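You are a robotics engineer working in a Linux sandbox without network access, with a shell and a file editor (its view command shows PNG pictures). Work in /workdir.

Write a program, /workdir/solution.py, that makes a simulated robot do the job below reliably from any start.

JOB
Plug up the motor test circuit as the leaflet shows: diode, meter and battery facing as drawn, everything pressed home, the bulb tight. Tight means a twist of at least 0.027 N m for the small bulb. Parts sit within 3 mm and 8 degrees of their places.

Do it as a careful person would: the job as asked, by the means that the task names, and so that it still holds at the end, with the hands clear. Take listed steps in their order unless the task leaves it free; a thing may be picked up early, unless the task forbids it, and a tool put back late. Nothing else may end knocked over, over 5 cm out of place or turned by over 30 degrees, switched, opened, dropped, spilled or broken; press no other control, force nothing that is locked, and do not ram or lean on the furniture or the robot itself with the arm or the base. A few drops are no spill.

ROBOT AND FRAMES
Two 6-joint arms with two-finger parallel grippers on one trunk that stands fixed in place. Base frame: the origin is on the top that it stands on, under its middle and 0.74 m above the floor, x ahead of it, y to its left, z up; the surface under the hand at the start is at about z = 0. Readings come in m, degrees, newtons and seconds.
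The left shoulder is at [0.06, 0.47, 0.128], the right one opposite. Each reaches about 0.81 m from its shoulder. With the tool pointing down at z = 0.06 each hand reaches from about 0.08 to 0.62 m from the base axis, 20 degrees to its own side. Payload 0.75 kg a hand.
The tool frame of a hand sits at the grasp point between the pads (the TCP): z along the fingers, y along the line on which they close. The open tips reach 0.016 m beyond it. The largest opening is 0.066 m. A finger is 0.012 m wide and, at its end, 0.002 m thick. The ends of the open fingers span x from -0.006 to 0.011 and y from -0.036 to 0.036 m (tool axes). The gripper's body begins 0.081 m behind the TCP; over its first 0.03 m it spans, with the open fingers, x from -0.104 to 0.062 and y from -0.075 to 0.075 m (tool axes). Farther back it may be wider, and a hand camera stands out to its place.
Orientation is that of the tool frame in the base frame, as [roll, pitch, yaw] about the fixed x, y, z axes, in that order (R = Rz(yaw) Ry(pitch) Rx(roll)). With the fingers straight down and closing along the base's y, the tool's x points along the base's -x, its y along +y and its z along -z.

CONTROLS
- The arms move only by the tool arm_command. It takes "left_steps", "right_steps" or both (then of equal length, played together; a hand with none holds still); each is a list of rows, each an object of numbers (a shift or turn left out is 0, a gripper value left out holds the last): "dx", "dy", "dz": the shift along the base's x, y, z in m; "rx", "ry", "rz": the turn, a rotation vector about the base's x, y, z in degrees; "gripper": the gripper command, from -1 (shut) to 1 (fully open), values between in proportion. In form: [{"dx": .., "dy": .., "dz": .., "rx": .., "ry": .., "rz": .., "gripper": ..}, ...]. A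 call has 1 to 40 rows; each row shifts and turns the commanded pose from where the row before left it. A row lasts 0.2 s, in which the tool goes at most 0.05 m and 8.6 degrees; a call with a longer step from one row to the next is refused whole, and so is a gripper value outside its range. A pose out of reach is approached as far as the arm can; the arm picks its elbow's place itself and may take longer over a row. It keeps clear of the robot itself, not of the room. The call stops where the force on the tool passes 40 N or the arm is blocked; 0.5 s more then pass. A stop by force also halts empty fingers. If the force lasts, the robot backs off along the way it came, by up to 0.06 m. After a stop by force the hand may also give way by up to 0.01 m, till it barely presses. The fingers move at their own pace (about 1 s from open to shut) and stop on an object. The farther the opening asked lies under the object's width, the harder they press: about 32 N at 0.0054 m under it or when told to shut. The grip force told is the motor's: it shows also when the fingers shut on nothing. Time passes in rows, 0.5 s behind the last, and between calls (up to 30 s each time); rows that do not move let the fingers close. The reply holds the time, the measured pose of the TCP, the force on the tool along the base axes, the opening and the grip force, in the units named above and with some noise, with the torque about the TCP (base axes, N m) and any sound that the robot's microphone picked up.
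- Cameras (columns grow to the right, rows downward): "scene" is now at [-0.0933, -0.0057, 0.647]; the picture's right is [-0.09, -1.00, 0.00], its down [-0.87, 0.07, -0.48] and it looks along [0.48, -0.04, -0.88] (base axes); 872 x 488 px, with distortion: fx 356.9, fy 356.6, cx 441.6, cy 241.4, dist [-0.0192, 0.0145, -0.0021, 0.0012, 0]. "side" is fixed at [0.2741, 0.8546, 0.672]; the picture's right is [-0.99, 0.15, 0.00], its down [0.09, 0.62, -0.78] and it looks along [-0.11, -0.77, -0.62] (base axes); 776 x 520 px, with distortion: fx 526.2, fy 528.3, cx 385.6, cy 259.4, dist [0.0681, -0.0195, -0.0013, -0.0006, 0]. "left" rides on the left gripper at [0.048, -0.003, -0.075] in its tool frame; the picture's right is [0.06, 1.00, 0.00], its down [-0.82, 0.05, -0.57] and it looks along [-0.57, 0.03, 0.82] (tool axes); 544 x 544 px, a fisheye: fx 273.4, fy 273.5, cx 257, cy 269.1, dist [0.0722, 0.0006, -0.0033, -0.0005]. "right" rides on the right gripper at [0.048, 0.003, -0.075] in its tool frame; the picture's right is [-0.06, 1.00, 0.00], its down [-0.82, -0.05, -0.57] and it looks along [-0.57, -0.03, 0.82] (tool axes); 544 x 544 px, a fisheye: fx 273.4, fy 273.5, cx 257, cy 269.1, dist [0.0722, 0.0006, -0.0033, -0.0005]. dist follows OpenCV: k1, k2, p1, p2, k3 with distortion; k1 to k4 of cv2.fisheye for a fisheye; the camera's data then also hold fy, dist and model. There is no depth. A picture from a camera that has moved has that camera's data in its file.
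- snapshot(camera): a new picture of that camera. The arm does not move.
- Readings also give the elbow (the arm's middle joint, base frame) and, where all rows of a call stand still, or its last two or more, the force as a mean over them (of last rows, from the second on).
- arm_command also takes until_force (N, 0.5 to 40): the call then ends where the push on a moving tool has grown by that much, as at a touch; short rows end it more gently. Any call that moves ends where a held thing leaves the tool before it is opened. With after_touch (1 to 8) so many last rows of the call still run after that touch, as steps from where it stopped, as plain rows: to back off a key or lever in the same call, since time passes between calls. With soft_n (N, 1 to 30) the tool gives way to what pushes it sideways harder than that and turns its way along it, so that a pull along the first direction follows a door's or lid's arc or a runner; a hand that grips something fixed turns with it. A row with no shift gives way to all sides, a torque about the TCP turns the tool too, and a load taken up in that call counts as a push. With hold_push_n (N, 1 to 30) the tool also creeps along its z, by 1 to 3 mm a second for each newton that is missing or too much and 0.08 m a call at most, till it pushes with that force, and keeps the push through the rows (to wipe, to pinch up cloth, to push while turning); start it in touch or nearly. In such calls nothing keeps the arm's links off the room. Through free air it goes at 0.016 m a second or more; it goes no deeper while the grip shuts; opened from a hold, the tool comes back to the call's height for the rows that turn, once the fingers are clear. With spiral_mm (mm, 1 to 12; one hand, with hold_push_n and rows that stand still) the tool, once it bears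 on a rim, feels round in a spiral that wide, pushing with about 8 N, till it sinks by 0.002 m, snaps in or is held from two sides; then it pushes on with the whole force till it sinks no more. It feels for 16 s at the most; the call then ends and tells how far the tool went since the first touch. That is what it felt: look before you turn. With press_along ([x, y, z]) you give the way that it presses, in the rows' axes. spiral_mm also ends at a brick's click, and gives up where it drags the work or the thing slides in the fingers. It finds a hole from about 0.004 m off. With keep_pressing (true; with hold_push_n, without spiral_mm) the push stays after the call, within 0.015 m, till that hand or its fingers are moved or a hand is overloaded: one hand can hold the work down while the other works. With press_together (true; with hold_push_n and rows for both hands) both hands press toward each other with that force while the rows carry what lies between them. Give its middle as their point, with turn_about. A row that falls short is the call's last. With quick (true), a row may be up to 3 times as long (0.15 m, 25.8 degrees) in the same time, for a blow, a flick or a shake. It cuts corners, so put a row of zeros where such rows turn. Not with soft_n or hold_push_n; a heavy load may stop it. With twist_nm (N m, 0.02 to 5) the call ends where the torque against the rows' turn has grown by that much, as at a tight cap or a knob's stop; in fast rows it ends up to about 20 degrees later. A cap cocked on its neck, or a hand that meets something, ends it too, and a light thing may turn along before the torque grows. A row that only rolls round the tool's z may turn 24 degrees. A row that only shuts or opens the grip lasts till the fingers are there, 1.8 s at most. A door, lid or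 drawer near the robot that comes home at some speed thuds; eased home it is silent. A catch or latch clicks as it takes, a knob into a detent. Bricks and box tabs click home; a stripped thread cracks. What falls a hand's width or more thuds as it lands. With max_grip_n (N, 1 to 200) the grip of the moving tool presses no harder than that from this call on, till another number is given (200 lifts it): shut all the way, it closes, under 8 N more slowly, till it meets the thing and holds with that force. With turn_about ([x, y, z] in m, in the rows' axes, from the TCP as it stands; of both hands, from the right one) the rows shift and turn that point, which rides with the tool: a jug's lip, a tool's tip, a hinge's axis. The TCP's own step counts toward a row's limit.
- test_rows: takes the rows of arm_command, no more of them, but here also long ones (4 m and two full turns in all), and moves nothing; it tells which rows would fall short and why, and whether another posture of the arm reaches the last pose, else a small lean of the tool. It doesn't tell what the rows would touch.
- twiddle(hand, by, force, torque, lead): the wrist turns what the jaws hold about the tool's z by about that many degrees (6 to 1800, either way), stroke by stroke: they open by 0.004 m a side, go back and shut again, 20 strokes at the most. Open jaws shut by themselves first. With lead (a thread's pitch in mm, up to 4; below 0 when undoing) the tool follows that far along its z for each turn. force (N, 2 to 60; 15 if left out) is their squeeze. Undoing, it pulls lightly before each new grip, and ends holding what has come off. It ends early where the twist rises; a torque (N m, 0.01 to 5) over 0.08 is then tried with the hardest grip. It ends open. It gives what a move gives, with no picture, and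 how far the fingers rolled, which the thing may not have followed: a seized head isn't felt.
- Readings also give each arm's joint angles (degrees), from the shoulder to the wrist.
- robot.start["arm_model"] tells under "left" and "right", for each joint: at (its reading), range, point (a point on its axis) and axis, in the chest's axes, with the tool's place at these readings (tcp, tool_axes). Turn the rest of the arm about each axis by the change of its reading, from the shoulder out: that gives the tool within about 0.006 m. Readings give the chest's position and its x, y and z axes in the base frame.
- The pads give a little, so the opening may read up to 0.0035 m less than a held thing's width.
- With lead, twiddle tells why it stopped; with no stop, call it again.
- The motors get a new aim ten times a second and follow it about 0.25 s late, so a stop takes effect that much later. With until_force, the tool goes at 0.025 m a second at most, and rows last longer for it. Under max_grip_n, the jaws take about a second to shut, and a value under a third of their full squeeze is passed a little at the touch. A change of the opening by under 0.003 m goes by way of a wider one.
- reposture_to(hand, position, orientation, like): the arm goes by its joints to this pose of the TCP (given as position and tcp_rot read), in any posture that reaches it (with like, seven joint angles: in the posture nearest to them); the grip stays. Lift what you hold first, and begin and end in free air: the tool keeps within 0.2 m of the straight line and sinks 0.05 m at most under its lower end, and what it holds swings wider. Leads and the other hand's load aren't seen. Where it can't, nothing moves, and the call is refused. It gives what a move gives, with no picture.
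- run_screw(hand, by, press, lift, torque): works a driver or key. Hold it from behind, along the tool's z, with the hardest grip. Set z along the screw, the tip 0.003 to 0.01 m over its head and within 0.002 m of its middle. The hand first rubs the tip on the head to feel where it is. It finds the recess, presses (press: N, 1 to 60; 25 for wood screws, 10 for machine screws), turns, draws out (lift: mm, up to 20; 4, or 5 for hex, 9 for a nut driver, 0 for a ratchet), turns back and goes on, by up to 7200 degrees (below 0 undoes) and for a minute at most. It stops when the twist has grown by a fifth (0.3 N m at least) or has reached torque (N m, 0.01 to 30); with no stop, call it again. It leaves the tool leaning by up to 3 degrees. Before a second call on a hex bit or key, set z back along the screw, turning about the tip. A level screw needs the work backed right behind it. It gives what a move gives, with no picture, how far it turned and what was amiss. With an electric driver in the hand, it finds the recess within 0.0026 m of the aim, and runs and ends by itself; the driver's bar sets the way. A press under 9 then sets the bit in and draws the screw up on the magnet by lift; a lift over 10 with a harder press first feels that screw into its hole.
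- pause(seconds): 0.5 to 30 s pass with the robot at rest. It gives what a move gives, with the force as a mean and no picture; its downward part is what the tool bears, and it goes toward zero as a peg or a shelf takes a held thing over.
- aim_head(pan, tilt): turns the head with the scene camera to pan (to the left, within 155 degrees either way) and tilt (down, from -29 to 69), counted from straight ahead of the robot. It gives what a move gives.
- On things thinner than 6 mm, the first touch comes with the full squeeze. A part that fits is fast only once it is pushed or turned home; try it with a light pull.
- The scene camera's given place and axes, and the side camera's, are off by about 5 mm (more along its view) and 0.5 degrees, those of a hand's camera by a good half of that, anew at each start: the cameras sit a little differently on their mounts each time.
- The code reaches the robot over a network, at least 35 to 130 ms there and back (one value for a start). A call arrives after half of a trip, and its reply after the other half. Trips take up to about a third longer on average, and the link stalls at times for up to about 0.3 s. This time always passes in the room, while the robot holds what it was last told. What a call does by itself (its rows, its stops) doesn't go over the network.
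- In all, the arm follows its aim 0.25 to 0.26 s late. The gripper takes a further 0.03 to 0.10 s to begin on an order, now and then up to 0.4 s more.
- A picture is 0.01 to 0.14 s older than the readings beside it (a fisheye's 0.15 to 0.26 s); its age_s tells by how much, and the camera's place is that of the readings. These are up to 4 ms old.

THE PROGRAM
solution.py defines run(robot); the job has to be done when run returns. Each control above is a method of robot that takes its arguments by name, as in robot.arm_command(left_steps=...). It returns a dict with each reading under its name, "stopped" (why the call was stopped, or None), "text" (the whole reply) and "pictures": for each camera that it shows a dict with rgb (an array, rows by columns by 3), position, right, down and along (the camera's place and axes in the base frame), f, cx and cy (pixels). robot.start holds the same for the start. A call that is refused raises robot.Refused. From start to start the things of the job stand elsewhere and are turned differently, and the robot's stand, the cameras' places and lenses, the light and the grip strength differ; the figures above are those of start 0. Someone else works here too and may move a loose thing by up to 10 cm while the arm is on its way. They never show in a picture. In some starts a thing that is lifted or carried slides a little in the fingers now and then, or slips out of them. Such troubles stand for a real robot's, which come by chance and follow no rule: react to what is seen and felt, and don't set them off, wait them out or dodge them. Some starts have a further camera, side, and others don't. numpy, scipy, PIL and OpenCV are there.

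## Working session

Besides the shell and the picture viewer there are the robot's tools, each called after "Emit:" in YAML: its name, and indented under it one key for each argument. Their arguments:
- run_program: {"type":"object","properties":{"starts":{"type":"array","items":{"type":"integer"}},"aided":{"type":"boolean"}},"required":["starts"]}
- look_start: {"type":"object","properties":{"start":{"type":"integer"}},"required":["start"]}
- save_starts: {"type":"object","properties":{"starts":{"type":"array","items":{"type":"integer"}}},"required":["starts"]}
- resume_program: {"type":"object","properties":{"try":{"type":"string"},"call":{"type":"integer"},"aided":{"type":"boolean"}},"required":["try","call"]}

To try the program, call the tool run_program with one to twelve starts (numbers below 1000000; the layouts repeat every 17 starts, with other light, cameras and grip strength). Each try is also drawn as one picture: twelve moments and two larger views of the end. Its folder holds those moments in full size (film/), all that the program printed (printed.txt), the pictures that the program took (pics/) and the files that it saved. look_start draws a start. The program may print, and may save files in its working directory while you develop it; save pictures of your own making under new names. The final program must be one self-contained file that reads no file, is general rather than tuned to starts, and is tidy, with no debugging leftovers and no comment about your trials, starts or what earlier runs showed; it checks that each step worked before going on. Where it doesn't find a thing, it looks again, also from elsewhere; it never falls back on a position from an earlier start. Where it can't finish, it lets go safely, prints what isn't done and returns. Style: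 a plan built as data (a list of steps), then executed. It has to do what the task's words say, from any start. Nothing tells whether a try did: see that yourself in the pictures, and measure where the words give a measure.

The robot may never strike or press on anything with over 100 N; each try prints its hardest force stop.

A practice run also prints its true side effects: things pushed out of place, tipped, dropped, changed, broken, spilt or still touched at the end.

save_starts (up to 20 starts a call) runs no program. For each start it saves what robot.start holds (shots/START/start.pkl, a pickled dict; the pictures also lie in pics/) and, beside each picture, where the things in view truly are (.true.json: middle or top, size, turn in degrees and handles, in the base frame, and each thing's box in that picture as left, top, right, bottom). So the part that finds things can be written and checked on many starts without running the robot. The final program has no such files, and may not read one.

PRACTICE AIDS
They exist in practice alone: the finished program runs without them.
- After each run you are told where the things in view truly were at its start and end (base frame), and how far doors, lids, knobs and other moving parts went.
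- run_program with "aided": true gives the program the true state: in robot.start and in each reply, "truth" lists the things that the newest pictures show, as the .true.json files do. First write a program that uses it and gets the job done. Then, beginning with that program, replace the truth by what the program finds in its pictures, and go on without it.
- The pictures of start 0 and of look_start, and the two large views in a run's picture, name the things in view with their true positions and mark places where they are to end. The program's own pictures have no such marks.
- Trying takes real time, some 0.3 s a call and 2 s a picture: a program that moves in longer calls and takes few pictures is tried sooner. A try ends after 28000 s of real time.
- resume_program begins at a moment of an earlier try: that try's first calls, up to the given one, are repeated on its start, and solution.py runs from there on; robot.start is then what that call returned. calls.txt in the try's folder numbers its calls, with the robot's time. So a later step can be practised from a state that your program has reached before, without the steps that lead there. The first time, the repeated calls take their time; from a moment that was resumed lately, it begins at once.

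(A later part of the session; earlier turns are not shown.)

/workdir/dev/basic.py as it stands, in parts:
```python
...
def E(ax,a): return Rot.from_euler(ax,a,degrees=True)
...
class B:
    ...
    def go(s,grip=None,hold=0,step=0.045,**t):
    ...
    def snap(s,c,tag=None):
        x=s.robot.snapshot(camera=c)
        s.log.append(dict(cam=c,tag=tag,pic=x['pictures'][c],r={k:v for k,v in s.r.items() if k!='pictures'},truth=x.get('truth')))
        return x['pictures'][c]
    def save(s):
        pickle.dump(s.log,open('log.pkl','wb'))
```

Emit:
run_program:
  starts: [0]
  aided: true

```text
start 0: the program ran to its end; ended at 34 s after 30 calls; force stops 0; side effects: none; picture: runs/004_start0/film.png
truly, at the start (base frame, m): link plug middle [0.12, 0.292, 0.007], turned -149.0 degrees; current meter middle [0.223, 0.389, 0.015], turned 9.0 degrees; bulb holder middle [0.441, 0.416, 0.01], turned -153.0 degrees; link plug middle [0.426, 0.18, 0.019], turned -147.0 degrees; fuse plug middle [0.164, 0.273, 0.018], turned 84.0 degrees; battery plug middle [0.379, 0.271, 0.029], turned -12.0 degrees; diode plug middle [0.465, -0.458, 0.018], turned 93.0 degrees; link plug middle [0.189, -0.125, 0.019], turned 131.0 degrees; resistor plug middle [0.152, -0.266, 0.01], turned -154.0 degrees; motor plug middle [0.394, -0.251, 0.028], turned 22.0 degrees; link plug middle [0.205, -0.353, 0.019], turned -14.0 degrees; speed control middle [0.512, -0.376, 0.015], turned -127.0 degrees; small bulb middle [0.219, -0.01, 0.026], turned -97.0 degrees; control knob middle [0.131, 0.142, 0.008], turned -17.0 degrees; test propeller middle [0.224, -0.27, 0.027], turned -90.0 degrees; motor test board middle [0.34, 0.0, 0.024], turned -90.0 degrees
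truly, at the end (base frame, m): link plug middle [0.12, 0.292, 0.007], turned -149.0 degrees; current meter middle [0.223, 0.389, 0.015], turned 9.0 degrees; bulb holder middle [0.441, 0.416, 0.01], turned -153.0 degrees; link plug middle [0.426, 0.18, 0.019], turned -147.0 degrees; fuse plug middle [0.164, 0.273, 0.018], turned 84.0 degrees; battery plug middle [0.379, 0.271, 0.029], turned -12.0 degrees; diode plug middle [0.465, -0.458, 0.018], turned 93.0 degrees; link plug middle [0.189, -0.125, 0.019], turned 131.0 degrees; resistor plug middle [0.152, -0.266, 0.01], turned -154.0 degrees; motor plug middle [0.394, -0.251, 0.028], turned 22.0 degrees; link plug middle [0.205, -0.353, 0.019], turned -14.0 degrees; speed control middle [0.512, -0.376, 0.015], turned -127.0 degrees; small bulb middle [0.219, -0.01, 0.026], turned -97.0 degrees; control knob middle [0.131, 0.142, 0.008], turned -17.0 degrees; test propeller middle [0.224, -0.27, 0.027], turned -90.0 degrees; circuit leaflet middle [0.599, 0.009, 0.133], turned -89.0 degrees
1.8 left cmd [0.25 0.3  0.25] err [ 0.3 -1.6  4.8] [-0.1  0.5  0.1] F [7.2, -7.5, 6.1] 0.066 0.1 None []
1.8 right cmd [ 0.35 -0.15  0.2 ] err [-2.6 -4.1  2.3] [-0.3  0.2  0. ] F [-10.1, -11.2, -5.5] 0.066 0.1 None []
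4.0 right cmd [ 0.53 -0.12  0.08] err [-3.7  1.8  1.4] [ 0.1 -0.3  0.6] F [-6.2, -6.2, 3.4] 0.066 0.1 None []
5.3 right cmd [ 0.52 -0.12  0.1 ] err [ -0.1   0.3 -20. ] [-1.1  1.1  0.3] F [12.2, 11.8, -5.1] 0.066 0.1 None []
7.0 right cmd [ 0.58 -0.14  0.19] err [ -3.2   1.7 -13.9] [-0.6  0.9  0.7] F [-9.7, -7.7, -6.0] 0.066 0.1 None []
8.9 right cmd [ 0.57 -0.03  0.19] err [-0.6 -2.9 -3.1] [-0.1 -0.   0.4] F [-10.6, -13.8, -2.7] 0.066 0.1 None []
10.7 right cmd [ 0.55 -0.12  0.13] err [ -3.2   2.2 -14.8] [-0.8  1.   1. ] F [12.0, 15.8, 0.4] 0.066 0.1 None []
12.4 right cmd [ 0.51 -0.01  0.09] err [-2.8 -5.3 -3.3] [-0.2  0.1  0.7] F [-11.8, -19.8, -1.2] 0.066 0.0 None []
14.3 right cmd [ 0.35 -0.15  0.2 ] err [ 1.   4.4 -9.5] [-0.9  0.2  0.1] F [9.3, 11.4, 2.2] 0.066 0.0 None []
15.9 right cmd [ 0.36 -0.05  0.15] err [ 0.6 -2.5  1. ] [ 0.  -0.3  0.3] F [-12.7, -18.3, -7.3] 0.066 0.0 None []
17.4 right cmd [ 0.36 -0.05  0.1 ] err [ 0.5 -2.3  5.7] [ 0.3 -0.6  0.3] F [2.5, 3.6, 5.1] 0.066 0.1 None []
20.1 right cmd [ 0.33 -0.08  0.12] err [  1.7  -2.4 -14.9] [-1.1  1.9 -0.3] F [12.2, 16.0, 0.6] 0.066 0.0 None []
22.8 right cmd [ 0.33 -0.08  0.12] err [ -0.8  -3.4 -10.6] [-1.5  2.4 -0.2] F [-4.7, -5.8, -5.4] 0.066 0.1 None []
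25.4 right cmd [ 0.33 -0.05  0.12] err [  0.4  -2.2 -13.8] [-1.   1.8  0.3] F [10.4, 14.6, -0.3] 0.066 0.1 None []
28.3 right cmd [ 0.38 -0.1   0.12] err [-1.4 -2.2  0.7] [ 0.2 -0.4  0. ] F [-17.8, -16.2, -4.5] 0.066 0.0 None []
30.4 right cmd [ 0.25 -0.3   0.25] err [1.8 4.9 2.6] [ 0.3  0.3 -0. ] F [7.0, 7.2, 6.4] 0.066 0.0 None []
32.1 left cmd [0.45 0.15 0.2 ] err [-3.7  4.5  3.5] [-0.6  0.1  0.2] F [-15.7, 11.8, -7.7] 0.066 0.0 None []
34.3 left cmd [0.51 0.14 0.09] err [0.2 4.1 6.4] [-0.5 -0.2 -0.4] F [3.7, -2.9, 4.4] 0.066 0.0 None []
```

```bash
cd /workdir; ls runs/004_start0 runs/004_start0/pics | head -50; python3 -c "
import cv2,numpy as np,pickle
L=pickle.load(open('runs/004_start0/log.pkl','rb'))
a=[x['pic']['rgb'][::-1,::-1,::-1] for x in L if x['tag']=='leaf']
c=[cv2.resize(a[i][130:430,130:430],None,fx=2.7,fy=2.7,interpolation=cv2.INTER_CUBIC) for i in (0,2,3,6)]
cv2.imwrite('v/a.png',np.vstack([np.hstack(c[:2]),np.hstack(c[2:])]))
a=[x['pic']['rgb'][::-1,::-1,::-1] for x in L if x['tag']=='board']
cv2.imwrite('v/b.png',np.vstack([np.hstack(a[:3]),np.hstack(a[3:])]))"
```

```text
runs/004_start0:
calls.txt
film
film.png
log.pkl
pics
printed.txt
solution.py

runs/004_start0/pics:
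000_left.json
000_left.png
000_right.json
000_right.png
000_scene.json
000_scene.png
000_side.json
000_side.png
003_right.json
003_right.png
006_right.json
006_right.png
008_right.json
008_right.png
010_right.json
010_right.png
013_right.json
013_right.png
015_right.json
015_right.png
019_right.json
019_right.png
021_right.json
021_right.png
023_right.json
023_right.png
026_right.json
026_right.png
028_right.json
028_right.png
031_right.json
031_right.png
036_left.json
036_left.png
```

View /workdir/v/a.png

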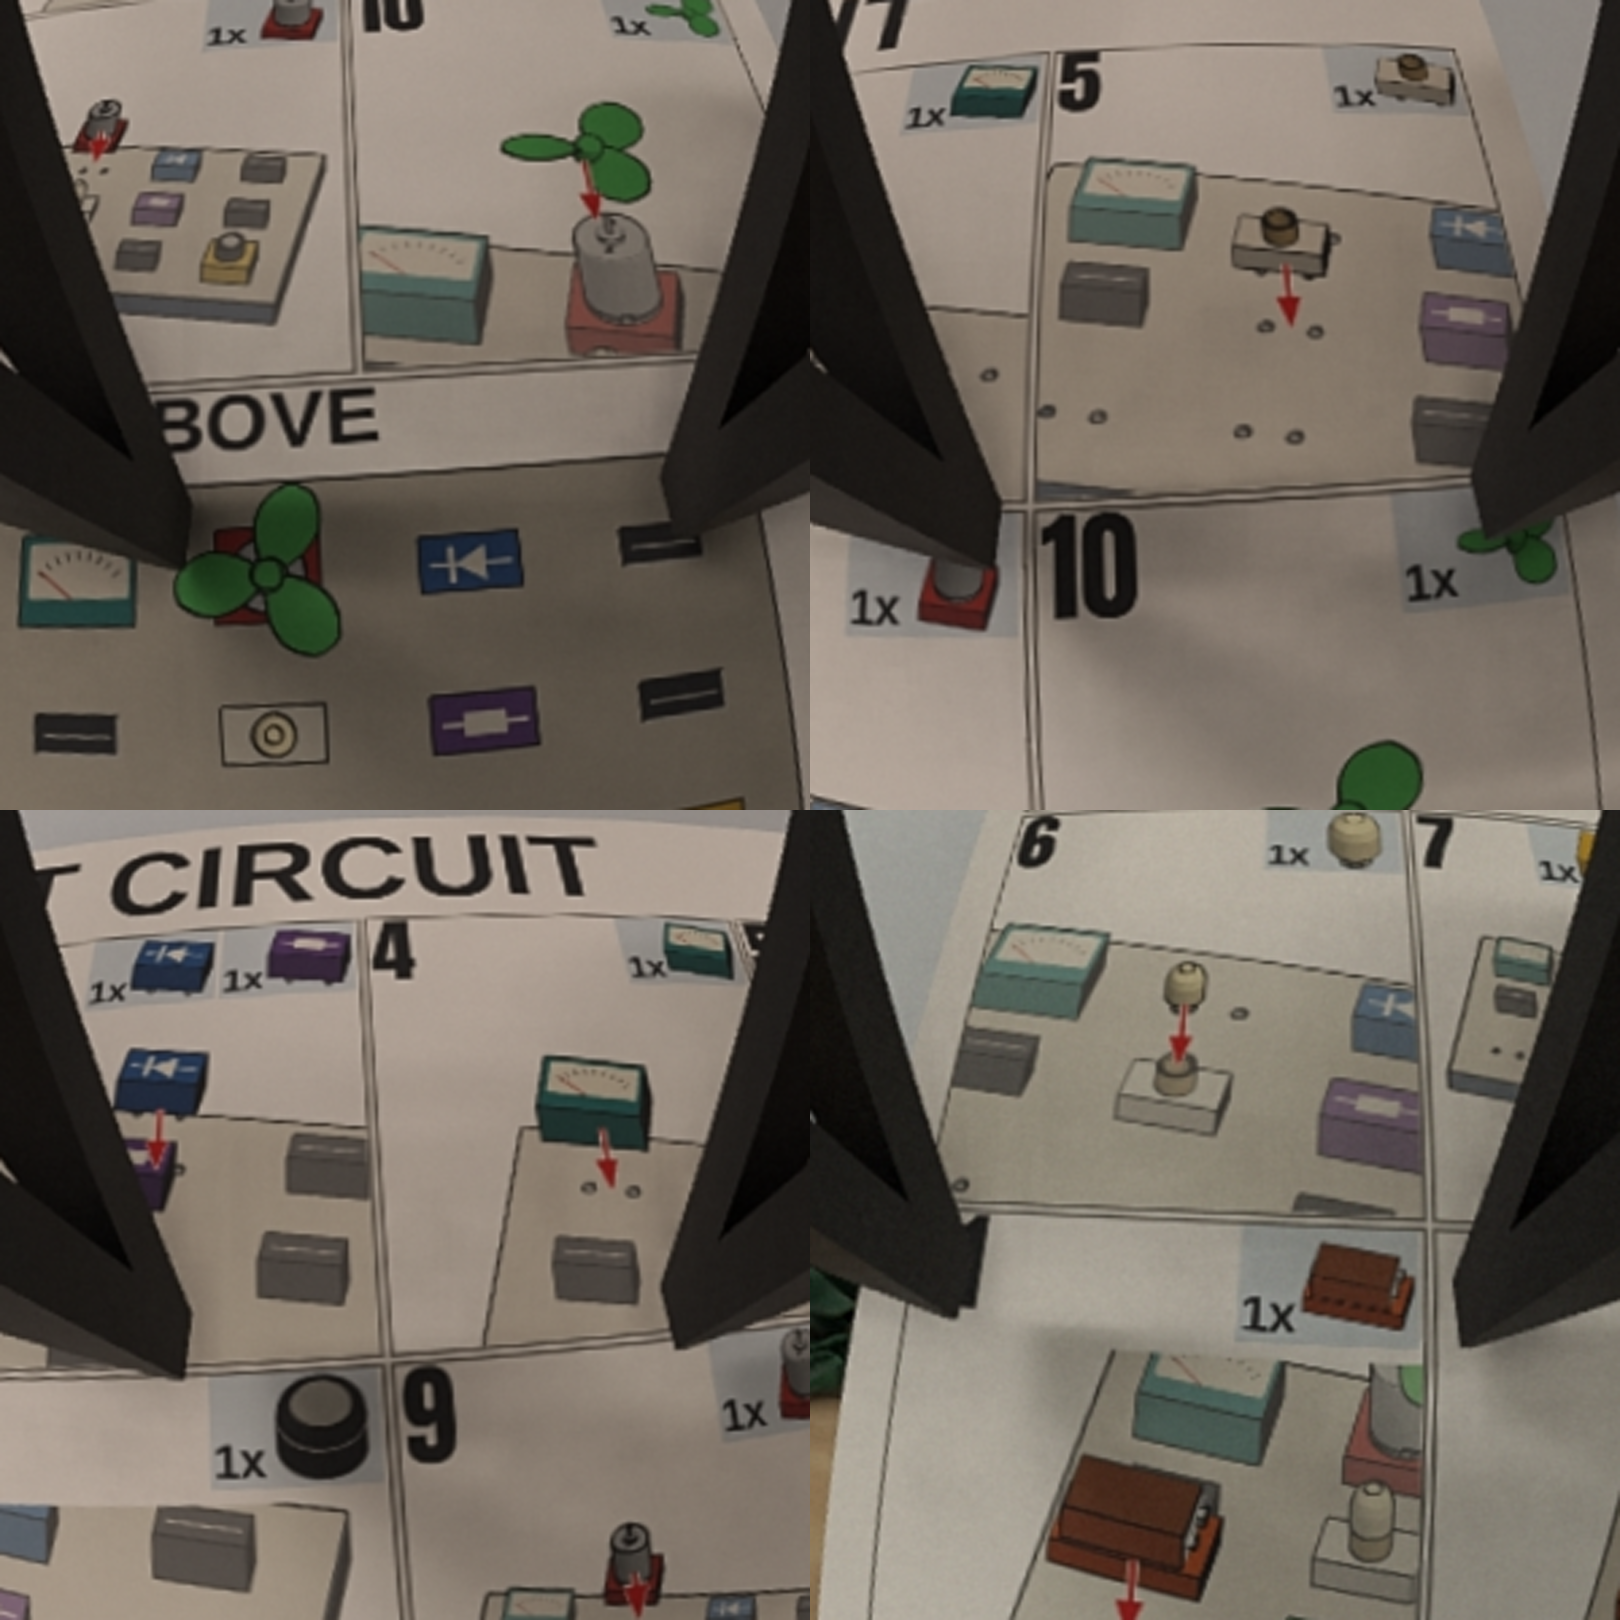

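View /workdir/v/b.png

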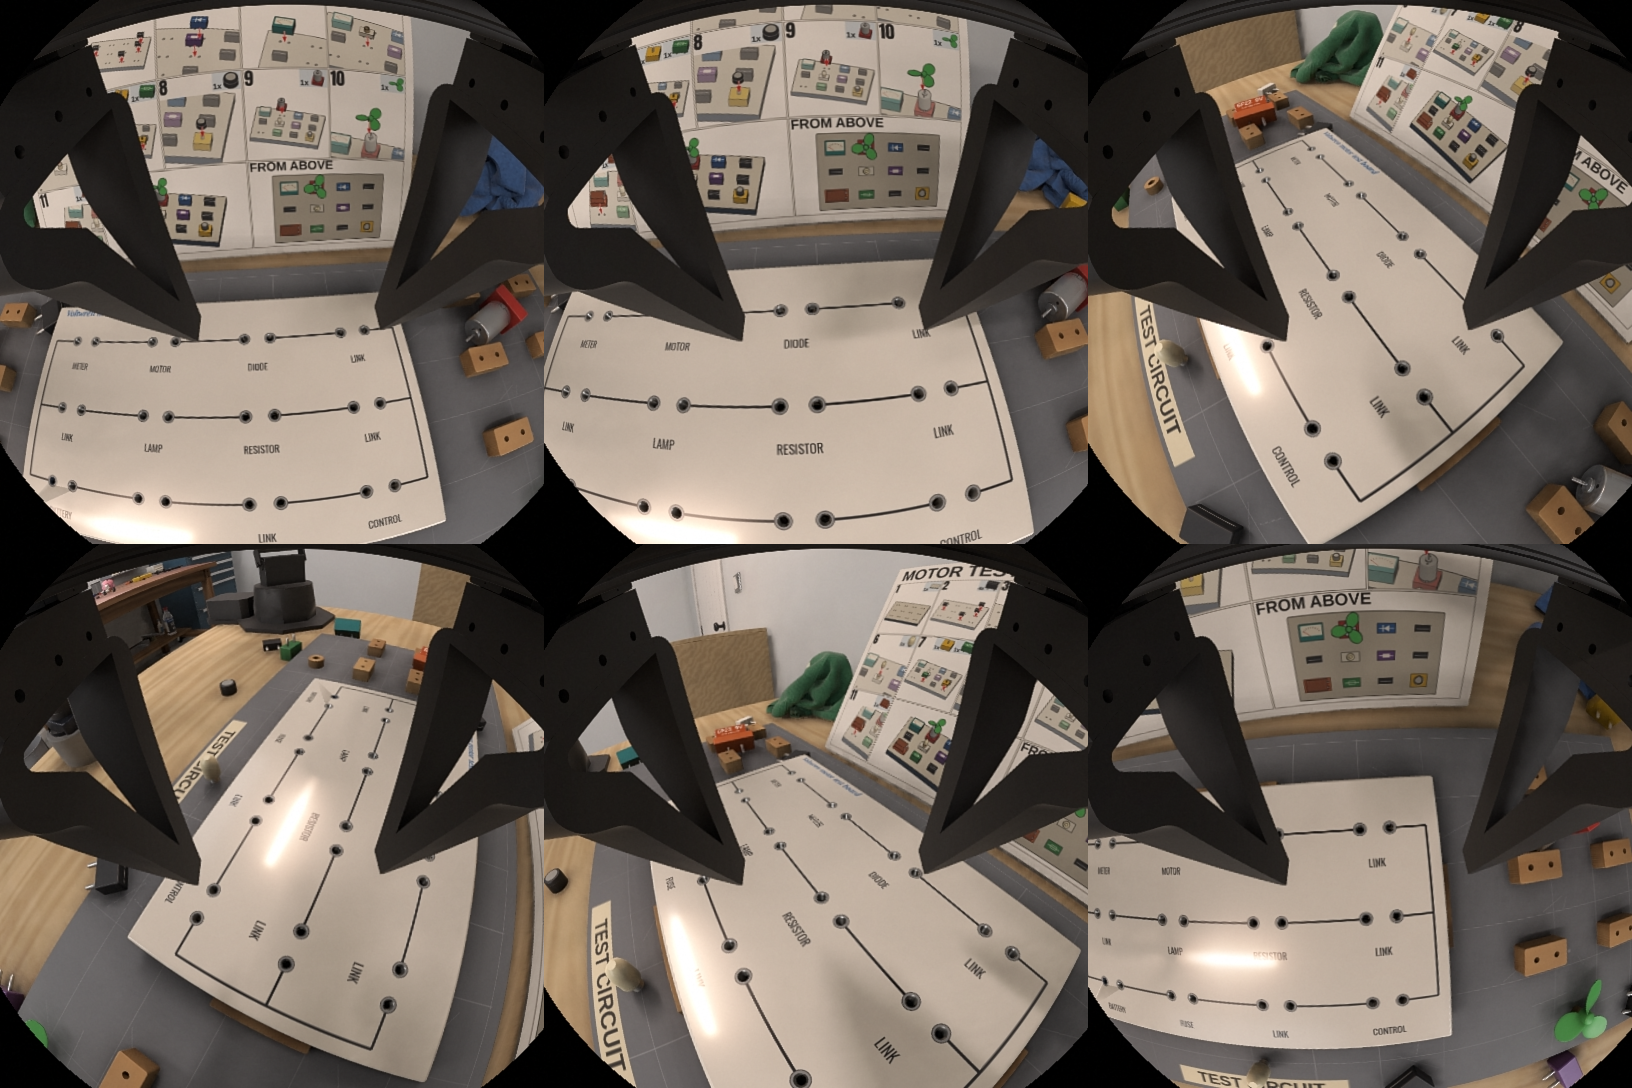

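```bash
cd /workdir; cat > dev/kin.py <<'E'
import numpy as np
from scipy.spatial.transform import Rotation as Rot
SIDE={'left':-1.0,'right':1.0}
L1,L2,L3,BEND=0.30585,0.3,0.1999,np.radians(11.227)
def rx(a): c,s=np.cos(a),np.sin(a); return np.array([[1,0,0],[0,c,-s],[0,s,c]])
def ry(a): c,s=np.cos(a),np.sin(a); return np.array([[c,0,s],[0,1,0],[-s,0,c]])
def rz(a): c,s=np.cos(a),np.sin(a); return np.array([[c,-s,0],[s,c,0],[0,0,1]])
def T(R=np.eye(3),p=(0,0,0)):
    M=np.eye(4);M[:3,:3]=R;M[:3,3]=p;return M
def inv(M): return T(M[:3,:3].T,-M[:3,:3].T@M[:3,3])
def shoulder(h): return np.array([0.06,-0.47*SIDE[h],0.128])
def fk(h,q):
    s=SIDE[h]; A=rz(s*q[0]); e=shoulder(h)+L1*(A@ry(q[1]+BEND))[:,2]; F=A@ry(q[1]+q[2]); w=e+L2*F[:,2]
    R=F@rz(s*q[3])@ry(q[4])@rz(s*q[5]); return T(R,w+L3*R[:,2])
def ik(h,M):
    s=SIDE[h]; w=M[:3,3]-L3*M[:3,2]-shoulder(h); a=np.arctan2(w[1],w[0]); r=np.hypot(w[0],w[1]); d=np.linalg.norm(w)
    c=(d*d-L1*L1-L2*L2)/(2*L1*L2)
    g=np.arccos(np.clip(c,-1,1)); u=np.arctan2(r,w[2])-np.arctan2(L2*np.sin(g),L1+L2*np.cos(g))
    W=(rz(a)@ry(u+g)).T@M[:3,:3]
    return np.array([s*a,u-BEND,g+BEND,s*np.arctan2(W[1,2],W[0,2]),np.arccos(np.clip(W[2,2],-1,1)),s*np.arctan2(W[2,1],-W[2,0])])
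def qread(r,h): return np.radians(np.array(r[h+'_joint angles'])[[0,1,3,4,5,6]])
def Tread(r,h): return T(Rot.from_euler('xyz',r[h+'_tcp_rot'],degrees=True).as_matrix(),r[h+'_position'])
def camT(p): return T(np.array([p['right'],p['down'],p['along']]).T,p['position'])
E
cat > solution.py <<'E'
import sys; sys.path.insert(0,'/workdir/dev')
from basic import *
from kin import *
np.set_printoptions(suppress=True,linewidth=200)
def run(robot):
    b=B(robot); t0=time.time(); print('wall',t0)
    def rep(h):
        p,R=b.cmd[h]; qc=ik(h,T(R.as_matrix(),p)); qm=ik(h,Tread(b.r,h))
        print('     q',np.round(np.degrees(qm),2),'q-qc',np.round(np.degrees(qm-qc),2),'read-ik',np.round(np.degrees(qread(b.r,h)-qm),1))
    b.go(left=([0.25,0.3,0.25],D),right=([0.35,-0.1,0.12],D)); rep('right')
    for i in range(3):
        b.go(right=b.cmd['right'],hold=4); rep('right')
    b.snap('right')
    P=np.array([0.35,-0.1,0.12])
    for d in [(0,0,-.03),(0,0,.002),(0,0,.005),(0,0,.01),(0,0,.01),(0,0,.01),(0,0,-.01),(0,0,-.01),(0,0,-.01),(.002,0,0),(.002,0,0),(-.002,0,0),(-.002,0,0),(-.002,0,0),(0,.002,0),(0,.002,0),(0,-.002,0),(0,-.002,0),(0,-.002,0),(0,0,-.005)]:
        P=P+d
        b.go(right=(P,D)); rep('right'); b.snap('right')
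    for i in range(3):
        b.go(right=b.cmd['right'],hold=9); rep('right')
    rng=np.random.default_rng(0)
    for h,s in (('right',-1),('left',1)):
        for i in range(12):
            P=np.array([rng.uniform(.28,.38),s*rng.uniform(0.03,.13),rng.uniform(.10,.17)])
            R=E('z',-s*rng.uniform(-20,130))*Rot.from_rotvec(rng.normal(size=3)*[12,12,0],degrees=True)*D
            b.go(**{h:(P,R)},hold=1); rep(h); b.snap(h)
        b.go(**{h:([0.25,s*0.3,0.25],D)})
    b.save(); print('wall',time.time(),time.time()-t0)
E
```

```text
(no output)
```

Emit:
run_program:
  starts: [0,3]

```text
start 0: the program ran to its end; ended at 97 s after 98 calls; force stops 0; side effects: none; picture: runs/005_start0/film.png
truly, at the start (base frame, m): link plug middle [0.12, 0.292, 0.007], turned -149.0 degrees; current meter middle [0.223, 0.389, 0.015], turned 9.0 degrees; bulb holder middle [0.441, 0.416, 0.01], turned -153.0 degrees; link plug middle [0.426, 0.18, 0.019], turned -147.0 degrees; fuse plug middle [0.164, 0.273, 0.018], turned 84.0 degrees; battery plug middle [0.379, 0.271, 0.029], turned -12.0 degrees; diode plug middle [0.465, -0.458, 0.018], turned 93.0 degrees; link plug middle [0.189, -0.125, 0.019], turned 131.0 degrees; resistor plug middle [0.152, -0.266, 0.01], turned -154.0 degrees; motor plug middle [0.394, -0.251, 0.028], turned 22.0 degrees; link plug middle [0.205, -0.353, 0.019], turned -14.0 degrees; speed control middle [0.512, -0.376, 0.015], turned -127.0 degrees; small bulb middle [0.219, -0.01, 0.026], turned -97.0 degrees; control knob middle [0.131, 0.142, 0.008], turned -17.0 degrees; test propeller middle [0.224, -0.27, 0.027], turned -90.0 degrees; motor test board middle [0.34, 0.0, 0.024], turned -90.0 degrees
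truly, at the end (base frame, m): link plug middle [0.12, 0.292, 0.007], turned -149.0 degrees; current meter middle [0.223, 0.389, 0.015], turned 9.0 degrees; bulb holder middle [0.441, 0.416, 0.01], turned -153.0 degrees; link plug middle [0.426, 0.18, 0.019], turned -147.0 degrees; fuse plug middle [0.164, 0.273, 0.018], turned 84.0 degrees; battery plug middle [0.379, 0.271, 0.029], turned -12.0 degrees; diode plug middle [0.465, -0.458, 0.018], turned 93.0 degrees; link plug middle [0.189, -0.125, 0.019], turned 131.0 degrees; resistor plug middle [0.152, -0.266, 0.01], turned -154.0 degrees; motor plug middle [0.394, -0.251, 0.028], turned 22.0 degrees; link plug middle [0.205, -0.353, 0.019], turned -14.0 degrees; speed control middle [0.512, -0.376, 0.015], turned -127.0 degrees; small bulb middle [0.219, -0.01, 0.026], turned -97.0 degrees; control knob middle [0.131, 0.142, 0.008], turned -17.0 degrees; test propeller middle [0.224, -0.27, 0.027], turned -90.0 degrees; motor test board middle [0.34, 0.0, 0.024], turned -90.0 degrees
e []
     q [ 52.01  25.49  67.94  13.51  84.97 -67.34] q-qc [-0.21  0.03 -0.88  0.8   2.49  0.29] read-ik [-0.   0.   0.1 -0.   0.  -0.1]
76.4 left cmd [0.3731 0.0341 0.1512] err [-2.8  4.2  3.7] [-0.3  1.5 -0.1] F [-12.5, 18.1, -6.2] 0.066 0.1 None []
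     q [ 54.62  31.07  59.14  -0.89  82.37 -17.53] q-qc [-0.58 -0.75  0.48  1.53  0.87 -0.77] read-ik [-0.   0.  -0.  -0.   0.  -0.1]
79.5 left cmd [0.3558 0.0813 0.165 ] err [-1.7  1.6  5.9] [-0.5 -0.5 -0.4] F [-16.7, 23.0, -10.8] 0.066 0.1 None []
     q [ 52.86  45.92  31.25  -0.25 121.29  62.47] q-qc [ 0.12 -1.71  1.93 -0.21 -0.91 -0.35] read-ik [ 0.  -0.   0.1  0.  -0.1  0. ]
81.5 left cmd [0.323  0.1266 0.1394] err [-2.3  0.9 -4. ] [0.6 1.2 0.6] F [11.2, -12.4, 0.2] 0.066 0.1 None []
     q [45.94 10.23 96.42 16.19 65.86 22.2 ] q-qc [0.   0.45 0.11 0.27 0.54 0.7 ] read-ik [-0.   0.1 -0.1  0.   0.1 -0.1]
83.6 left cmd [0.2925 0.0588 0.141 ] err [-2.2  6.   5.1] [-0.4  1.2  0.3] F [-8.2, 12.6, -3.5] 0.066 0.1 None []
     q [ 53.92  15.14  87.6   16.48  67.76 -13.76] q-qc [-0.73 -1.15  0.86  1.26  0.83 -0.54] read-ik [-0.  -0.   0.1  0.   0.  -0. ]
86.3 left cmd [0.3213 0.1118 0.1439] err [-2.5  2.7 -6.7] [2.3 2.9 0.6] F [8.3, -14.5, 0.7] 0.066 0.0 None []
     q [ 62.31  13.79  91.53 -19.8   70.83 -55.52] q-qc [-0.52  1.66 -1.66  2.04  3.01 -1.59] read-ik [-0.   0.   0.1  0.  -0.   0. ]
87.8 left cmd [0.3648 0.0445 0.1285] err [-2.8  1.8  4.7] [0.8 1.8 0.3] F [-12.0, 17.9, -5.1] 0.066 0.0 None []
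     q [ 56.25  34.45  57.31  -4.51  87.85 -59.88] q-qc [-0.27  0.66 -2.14  1.13  3.12 -0.33] read-ik [-0.   0.  -0.   0.   0.1 -0. ]
91.8 left cmd [0.363  0.031  0.1256] err [ -2.7   2.8 -10.8] [ 0.9  0.4 -0.1] F [12.6, -17.9, 2.2] 0.066 0.1 None []
     q [54.59 36.02 58.02  2.31 84.34 62.52] q-qc [ 0.13  0.05  1.93 -0.18 -0.99  0.  ] read-ik [ 0.   0.1 -0.   0.1  0.1 -0. ]
93.1 left cmd [0.3744 0.0427 0.1605] err [ -0.7   1.5 -14.6] [ 1.4  0.8 -0.1] F [9.8, -15.7, 0.3] 0.066 0.0 None []
     q [ 58.46  32.48  59.23 -12.98  83.8   70.2 ] q-qc [-0.01  1.02  0.96 -0.05 -0.35  0.02] read-ik [-0.1  0.  -0.   0.1 -0.  -0.1]
95.0 left cmd [0.3776 0.1076 0.1216] err [-3.   0.4  7.9] [-1.6 -0.  -0.1] F [-0.1, -0.6, 3.3] 0.066 0.1 None []
     q [ 56.05  33.26  62.33 -17.19  95.3   35.61] q-qc [-0.05 -1.85  1.34  0.84 -0.9   0.  ] read-ik [-0.1  0.1 -0.1 -0.   0.1 -0. ]
96.8 left cmd [0.25 0.3  0.25] err [ 2.1 -1.8  5.3] [-0.1  0.   0. ] F [6.4, -6.9, 5.5] 0.066 0.0 None []
wall 1798027767.2336538 166.62639212608337

start 3: the program ran to its end; ended at 93 s after 98 calls; force stops 0; side effects: none; picture: runs/005_start3/film.png
truly, at the start (base frame, m): link plug middle [0.182, 0.171, 0.019], turned 179.0 degrees; current meter middle [0.302, 0.274, 0.027], turned -11.0 degrees; bulb holder middle [0.279, 0.185, 0.022], turned 158.0 degrees; link plug middle [0.42, 0.399, 0.018], turned 175.0 degrees; fuse plug middle [0.154, 0.291, 0.018], turned -73.0 degrees; battery plug middle [0.396, 0.216, 0.027], turned -83.0 degrees; diode plug middle [0.392, -0.43, 0.01], turned -171.0 degrees; link plug middle [0.311, -0.29, 0.019], turned -39.0 degrees; resistor plug middle [0.151, -0.242, 0.01], turned -132.0 degrees; motor plug middle [0.254, -0.358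, 0.026], turned 180.0 degrees; link plug middle [0.435, -0.386, 0.013], turned -93.0 degrees; speed control middle [0.461, -0.359, 0.035], turned 178.0 degrees; small bulb middle [0.198, 0.347, 0.026], turned -101.0 degrees; control knob middle [0.249, 0.389, 0.011], turned 5.0 degrees; test propeller middle [0.224, -0.27, 0.027], turned -90.0 degrees; motor test board middle [0.34, 0.0, 0.024], turned -90.0 degrees
truly, at the end (base frame, m): link plug middle [0.182, 0.171, 0.019], turned 179.0 degrees; current meter middle [0.302, 0.274, 0.027], turned -11.0 degrees; bulb holder middle [0.279, 0.185, 0.022], turned 158.0 degrees; link plug middle [0.42, 0.399, 0.018], turned 175.0 degrees; fuse plug middle [0.154, 0.291, 0.018], turned -73.0 degrees; battery plug middle [0.396, 0.216, 0.027], turned -83.0 degrees; diode plug middle [0.392, -0.43, 0.01], turned -171.0 degrees; link plug middle [0.311, -0.29, 0.019], turned -39.0 degrees; resistor plug middle [0.151, -0.242, 0.01], turned -132.0 degrees; motor plug middle [0.254, -0.358, 0.026], turned 180.0 degrees; link plug middle [0.435, -0.386, 0.013], turned -93.0 degrees; speed control middle [0.461, -0.359, 0.035], turned 178.0 degrees; small bulb middle [0.198, 0.347, 0.026], turned -101.0 degrees; control knob middle [0.249, 0.389, 0.011], turned 5.0 degrees; test propeller middle [0.224, -0.27, 0.027], turned -90.0 degrees; motor test board middle [0.34, 0.0, 0.024], turned -90.0 degrees
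   q [ 52.04  25.65  68.31  13.5   84.15 -67.54] q-qc [-0.17  0.19 -0.5   0.79  1.67  0.09] read-ik [-0.   0.  -0.   0.  -0.1 -0.1]
73.4 left cmd [0.3731 0.0341 0.1512] err [-2.   2.8  1.7] [-0.2  1.3 -0.1] F [-10.3, 15.6, -4.4] 0.0661 0.1 None []
     q [ 54.72  31.43  58.93  -1.1   82.17 -17.41] q-qc [-0.49 -0.39  0.27  1.32  0.67 -0.65] read-ik [-0.  -0.   0.1 -0.1 -0.1 -0.1]
76.4 left cmd [0.3558 0.0813 0.165 ] err [-2.5  0.7  2.8] [ 0.  -0.5 -0.5] F [-14.6, 19.6, -7.4] 0.0661 0.1 None []
     q [ 53.1   46.33  31.18  -0.53 121.35  62.58] q-qc [ 0.35 -1.31  1.86 -0.49 -0.84 -0.24] read-ik [ 0.   0.1 -0.2  0.   0.1 -0.1]
78.4 left cmd [0.323  0.1266 0.1394] err [-2.2  1.2 -6.3] [0.8 1.1 0.5] F [9.3, -10.5, 1.1] 0.0661 0.1 None []
     q [45.97 10.39 96.62 16.04 65.61 22.11] q-qc [0.04 0.61 0.31 0.11 0.29 0.61] read-ik [ 0.   0.  -0.  -0.  -0.  -0.1]
80.4 left cmd [0.2925 0.0588 0.141 ] err [-2.9  4.3  2.7] [-0.3  0.9  0.5] F [-7.8, 11.3, -4.4] 0.0661 0.0 None []
     q [ 54.28  15.35  87.72  16.11  67.23 -13.18] q-qc [-0.37 -0.94  0.98  0.89  0.29  0.05] read-ik [ 0.   0.  -0.  -0.   0.1 -0. ]
83.0 left cmd [0.3213 0.1118 0.1439] err [-1.5  1.3 -7.6] [1.7 2.3 0.7] F [7.3, -13.2, 0.1] 0.0661 0.0 None []
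     q [ 62.38  13.73  91.89 -20.17  69.9  -54.89] q-qc [-0.45  1.6  -1.3   1.67  2.08 -0.97] read-ik [ 0.  -0.   0.  -0.  -0.  -0.1]
84.4 left cmd [0.3648 0.0445 0.1285] err [-4.2  2.9  2.5] [ 0.5  1.5 -0.1] F [-10.3, 15.0, -3.9] 0.0661 0.1 None []
     q [ 56.35  33.67  59.09  -4.62  86.44 -59.99] q-qc [-0.17 -0.12 -0.36  1.02  1.72 -0.43] read-ik [ 0.   0.   0.  -0.1 -0.  -0. ]
88.3 left cmd [0.363  0.031  0.1256] err [-2.4  2.4 -8.9] [ 1.2  0.2 -0.1] F [9.2, -13.3, 3.9] 0.0661 0.1 None []
     q [54.72 36.16 57.42  1.95 84.84 62.69] q-qc [ 0.26  0.19  1.33 -0.54 -0.49  0.17] read-ik [-0.   0.  -0.  -0.   0.1  0. ]
89.5 left cmd [0.3744 0.0427 0.1605] err [ -1.    1.6 -15.2] [ 1.6  0.8 -0.1] F [12.2, -18.9, 2.6] 0.0661 0.0 None []
     q [ 58.55  32.54  59.26 -13.15  83.86  70.22] q-qc [ 0.08  1.08  0.99 -0.22 -0.29  0.04] read-ik [ 0.1  0.1 -0.1  0.   0.  -0. ]
91.3 left cmd [0.3776 0.1076 0.1216] err [-2.4  0.5  5.7] [-1.  -0.2 -0.2] F [0.6, -2.1, 3.4] 0.0661 0.0 None []
     q [ 56.16  33.71  62.13 -17.62  95.5   35.61] q-qc [ 0.05 -1.41  1.13  0.41 -0.7  -0.  ] read-ik [ 0.  -0.   0.1  0.  -0.1 -0. ]
93.2 left cmd [0.25 0.3  0.25] err [ 2.2 -0.7  3.3] [ 0.2 -0.2  0. ] F [6.1, -5.9, 3.4] 0.0661 0.1 None []
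wall 1798027759.8350134 162.99246263504028
```

```bash
cd /workdir; cat > dev/cam0.py <<'E'
import numpy as np, cv2
from kin import *
class Lens:
    def __init__(s,p):
        s.fx,s.fy,s.cx,s.cy=p['f'],p.get('fy',p['f']),p['cx'],p['cy']; s.k=np.array(p.get('dist',[0]*5),float); s.fish=p.get('model')=='fisheye'
        s.h,s.w=p['rgb'].shape[:2]
    def project(s,P):
        x,y,z=P[...,0],P[...,1],P[...,2];k=s.k
        if s.fish:
            r=np.maximum(np.hypot(x,y),1e-9); t=np.arctan2(r,z); t2=t*t
            g=t*(1+t2*(k[0]+t2*(k[1]+t2*(k[2]+t2*k[3]))))/r; u,v=x*g,y*g
        else:
            z=np.maximum(z,1e-3);x,y=x/z,y/z;r2=x*x+y*y;g=1+r2*(k[0]+r2*(k[1]+r2*k[4]))
            u=x*g+2*k[2]*x*y+k[3]*(r2+2*x*x); v=y*g+k[2]*(r2+2*y*y)+2*k[3]*x*y
        return np.stack([s.cx+s.fx*u,s.cy+s.fy*v],-1)
    def rays(s,uv):
        u,v=(uv[...,0]-s.cx)/s.fx,(uv[...,1]-s.cy)/s.fy;k=s.k
        if s.fish:
            d=np.maximum(np.hypot(u,v),1e-9);t=d.copy()
            for _ in range(8):
                t2=t*t;t=d/(1+t2*(k[0]+t2*(k[1]+t2*(k[2]+t2*k[3]))))
            g=np.sin(t)/d; return np.stack([u*g,v*g,np.cos(t)],-1)
        x,y=u.copy(),v.copy()
        for _ in range(8):
            r2=x*x+y*y;g=1+r2*(k[0]+r2*(k[1]+r2*k[4]))
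            x,y=(u-2*k[2]*x*y-k[3]*(r2+2*x*x))/g,(v-k[2]*(r2+2*y*y)-2*k[3]*x*y)/g
        n=np.sqrt(x*x+y*y+1); return np.stack([x/n,y/n,1/n],-1)
def app(M,P): return P@M[:3,:3].T+M[:3,3]
def ortho(img,lens,C,O,xs,ys,z=0):
    X,Y=np.meshgrid(xs,ys); P=np.stack([X,Y,np.full_like(X,z)],-1)
    uv=lens.project(app(inv(C)@O,P)).astype(np.float32)
    return cv2.remap(img,uv[...,0],uv[...,1],cv2.INTER_CUBIC)
def expm(v): return T(Rot.from_rotvec(v[3:]).as_matrix(),v[:3])
def logm(M): return np.r_[M[:3,3],Rot.from_matrix(M[:3,:3]).as_rotvec()]
E
cat > /tmp/a.py <<'E'
import sys; sys.path.insert(0,'dev')
from cam0 import *
import pickle
L=pickle.load(open('runs/004_start0/log.pkl','rb'))
O=T(rz(-np.pi/2),[0.34,0,0.036])
a=[]
for x in L:
    if x['tag']=='board':
        p=x['pic'];a.append(ortho(p['rgb'][:,:,::-1].copy(),Lens(p),camT(p),O,np.arange(-.2,.2,.0005),np.arange(.13,-.13,-.0005)))
cv2.imwrite('v/a.png',np.vstack([np.hstack(a[:2]),np.hstack(a[4:6])]))
E
python3 /tmp/a.py
```

```text
(no output)
```

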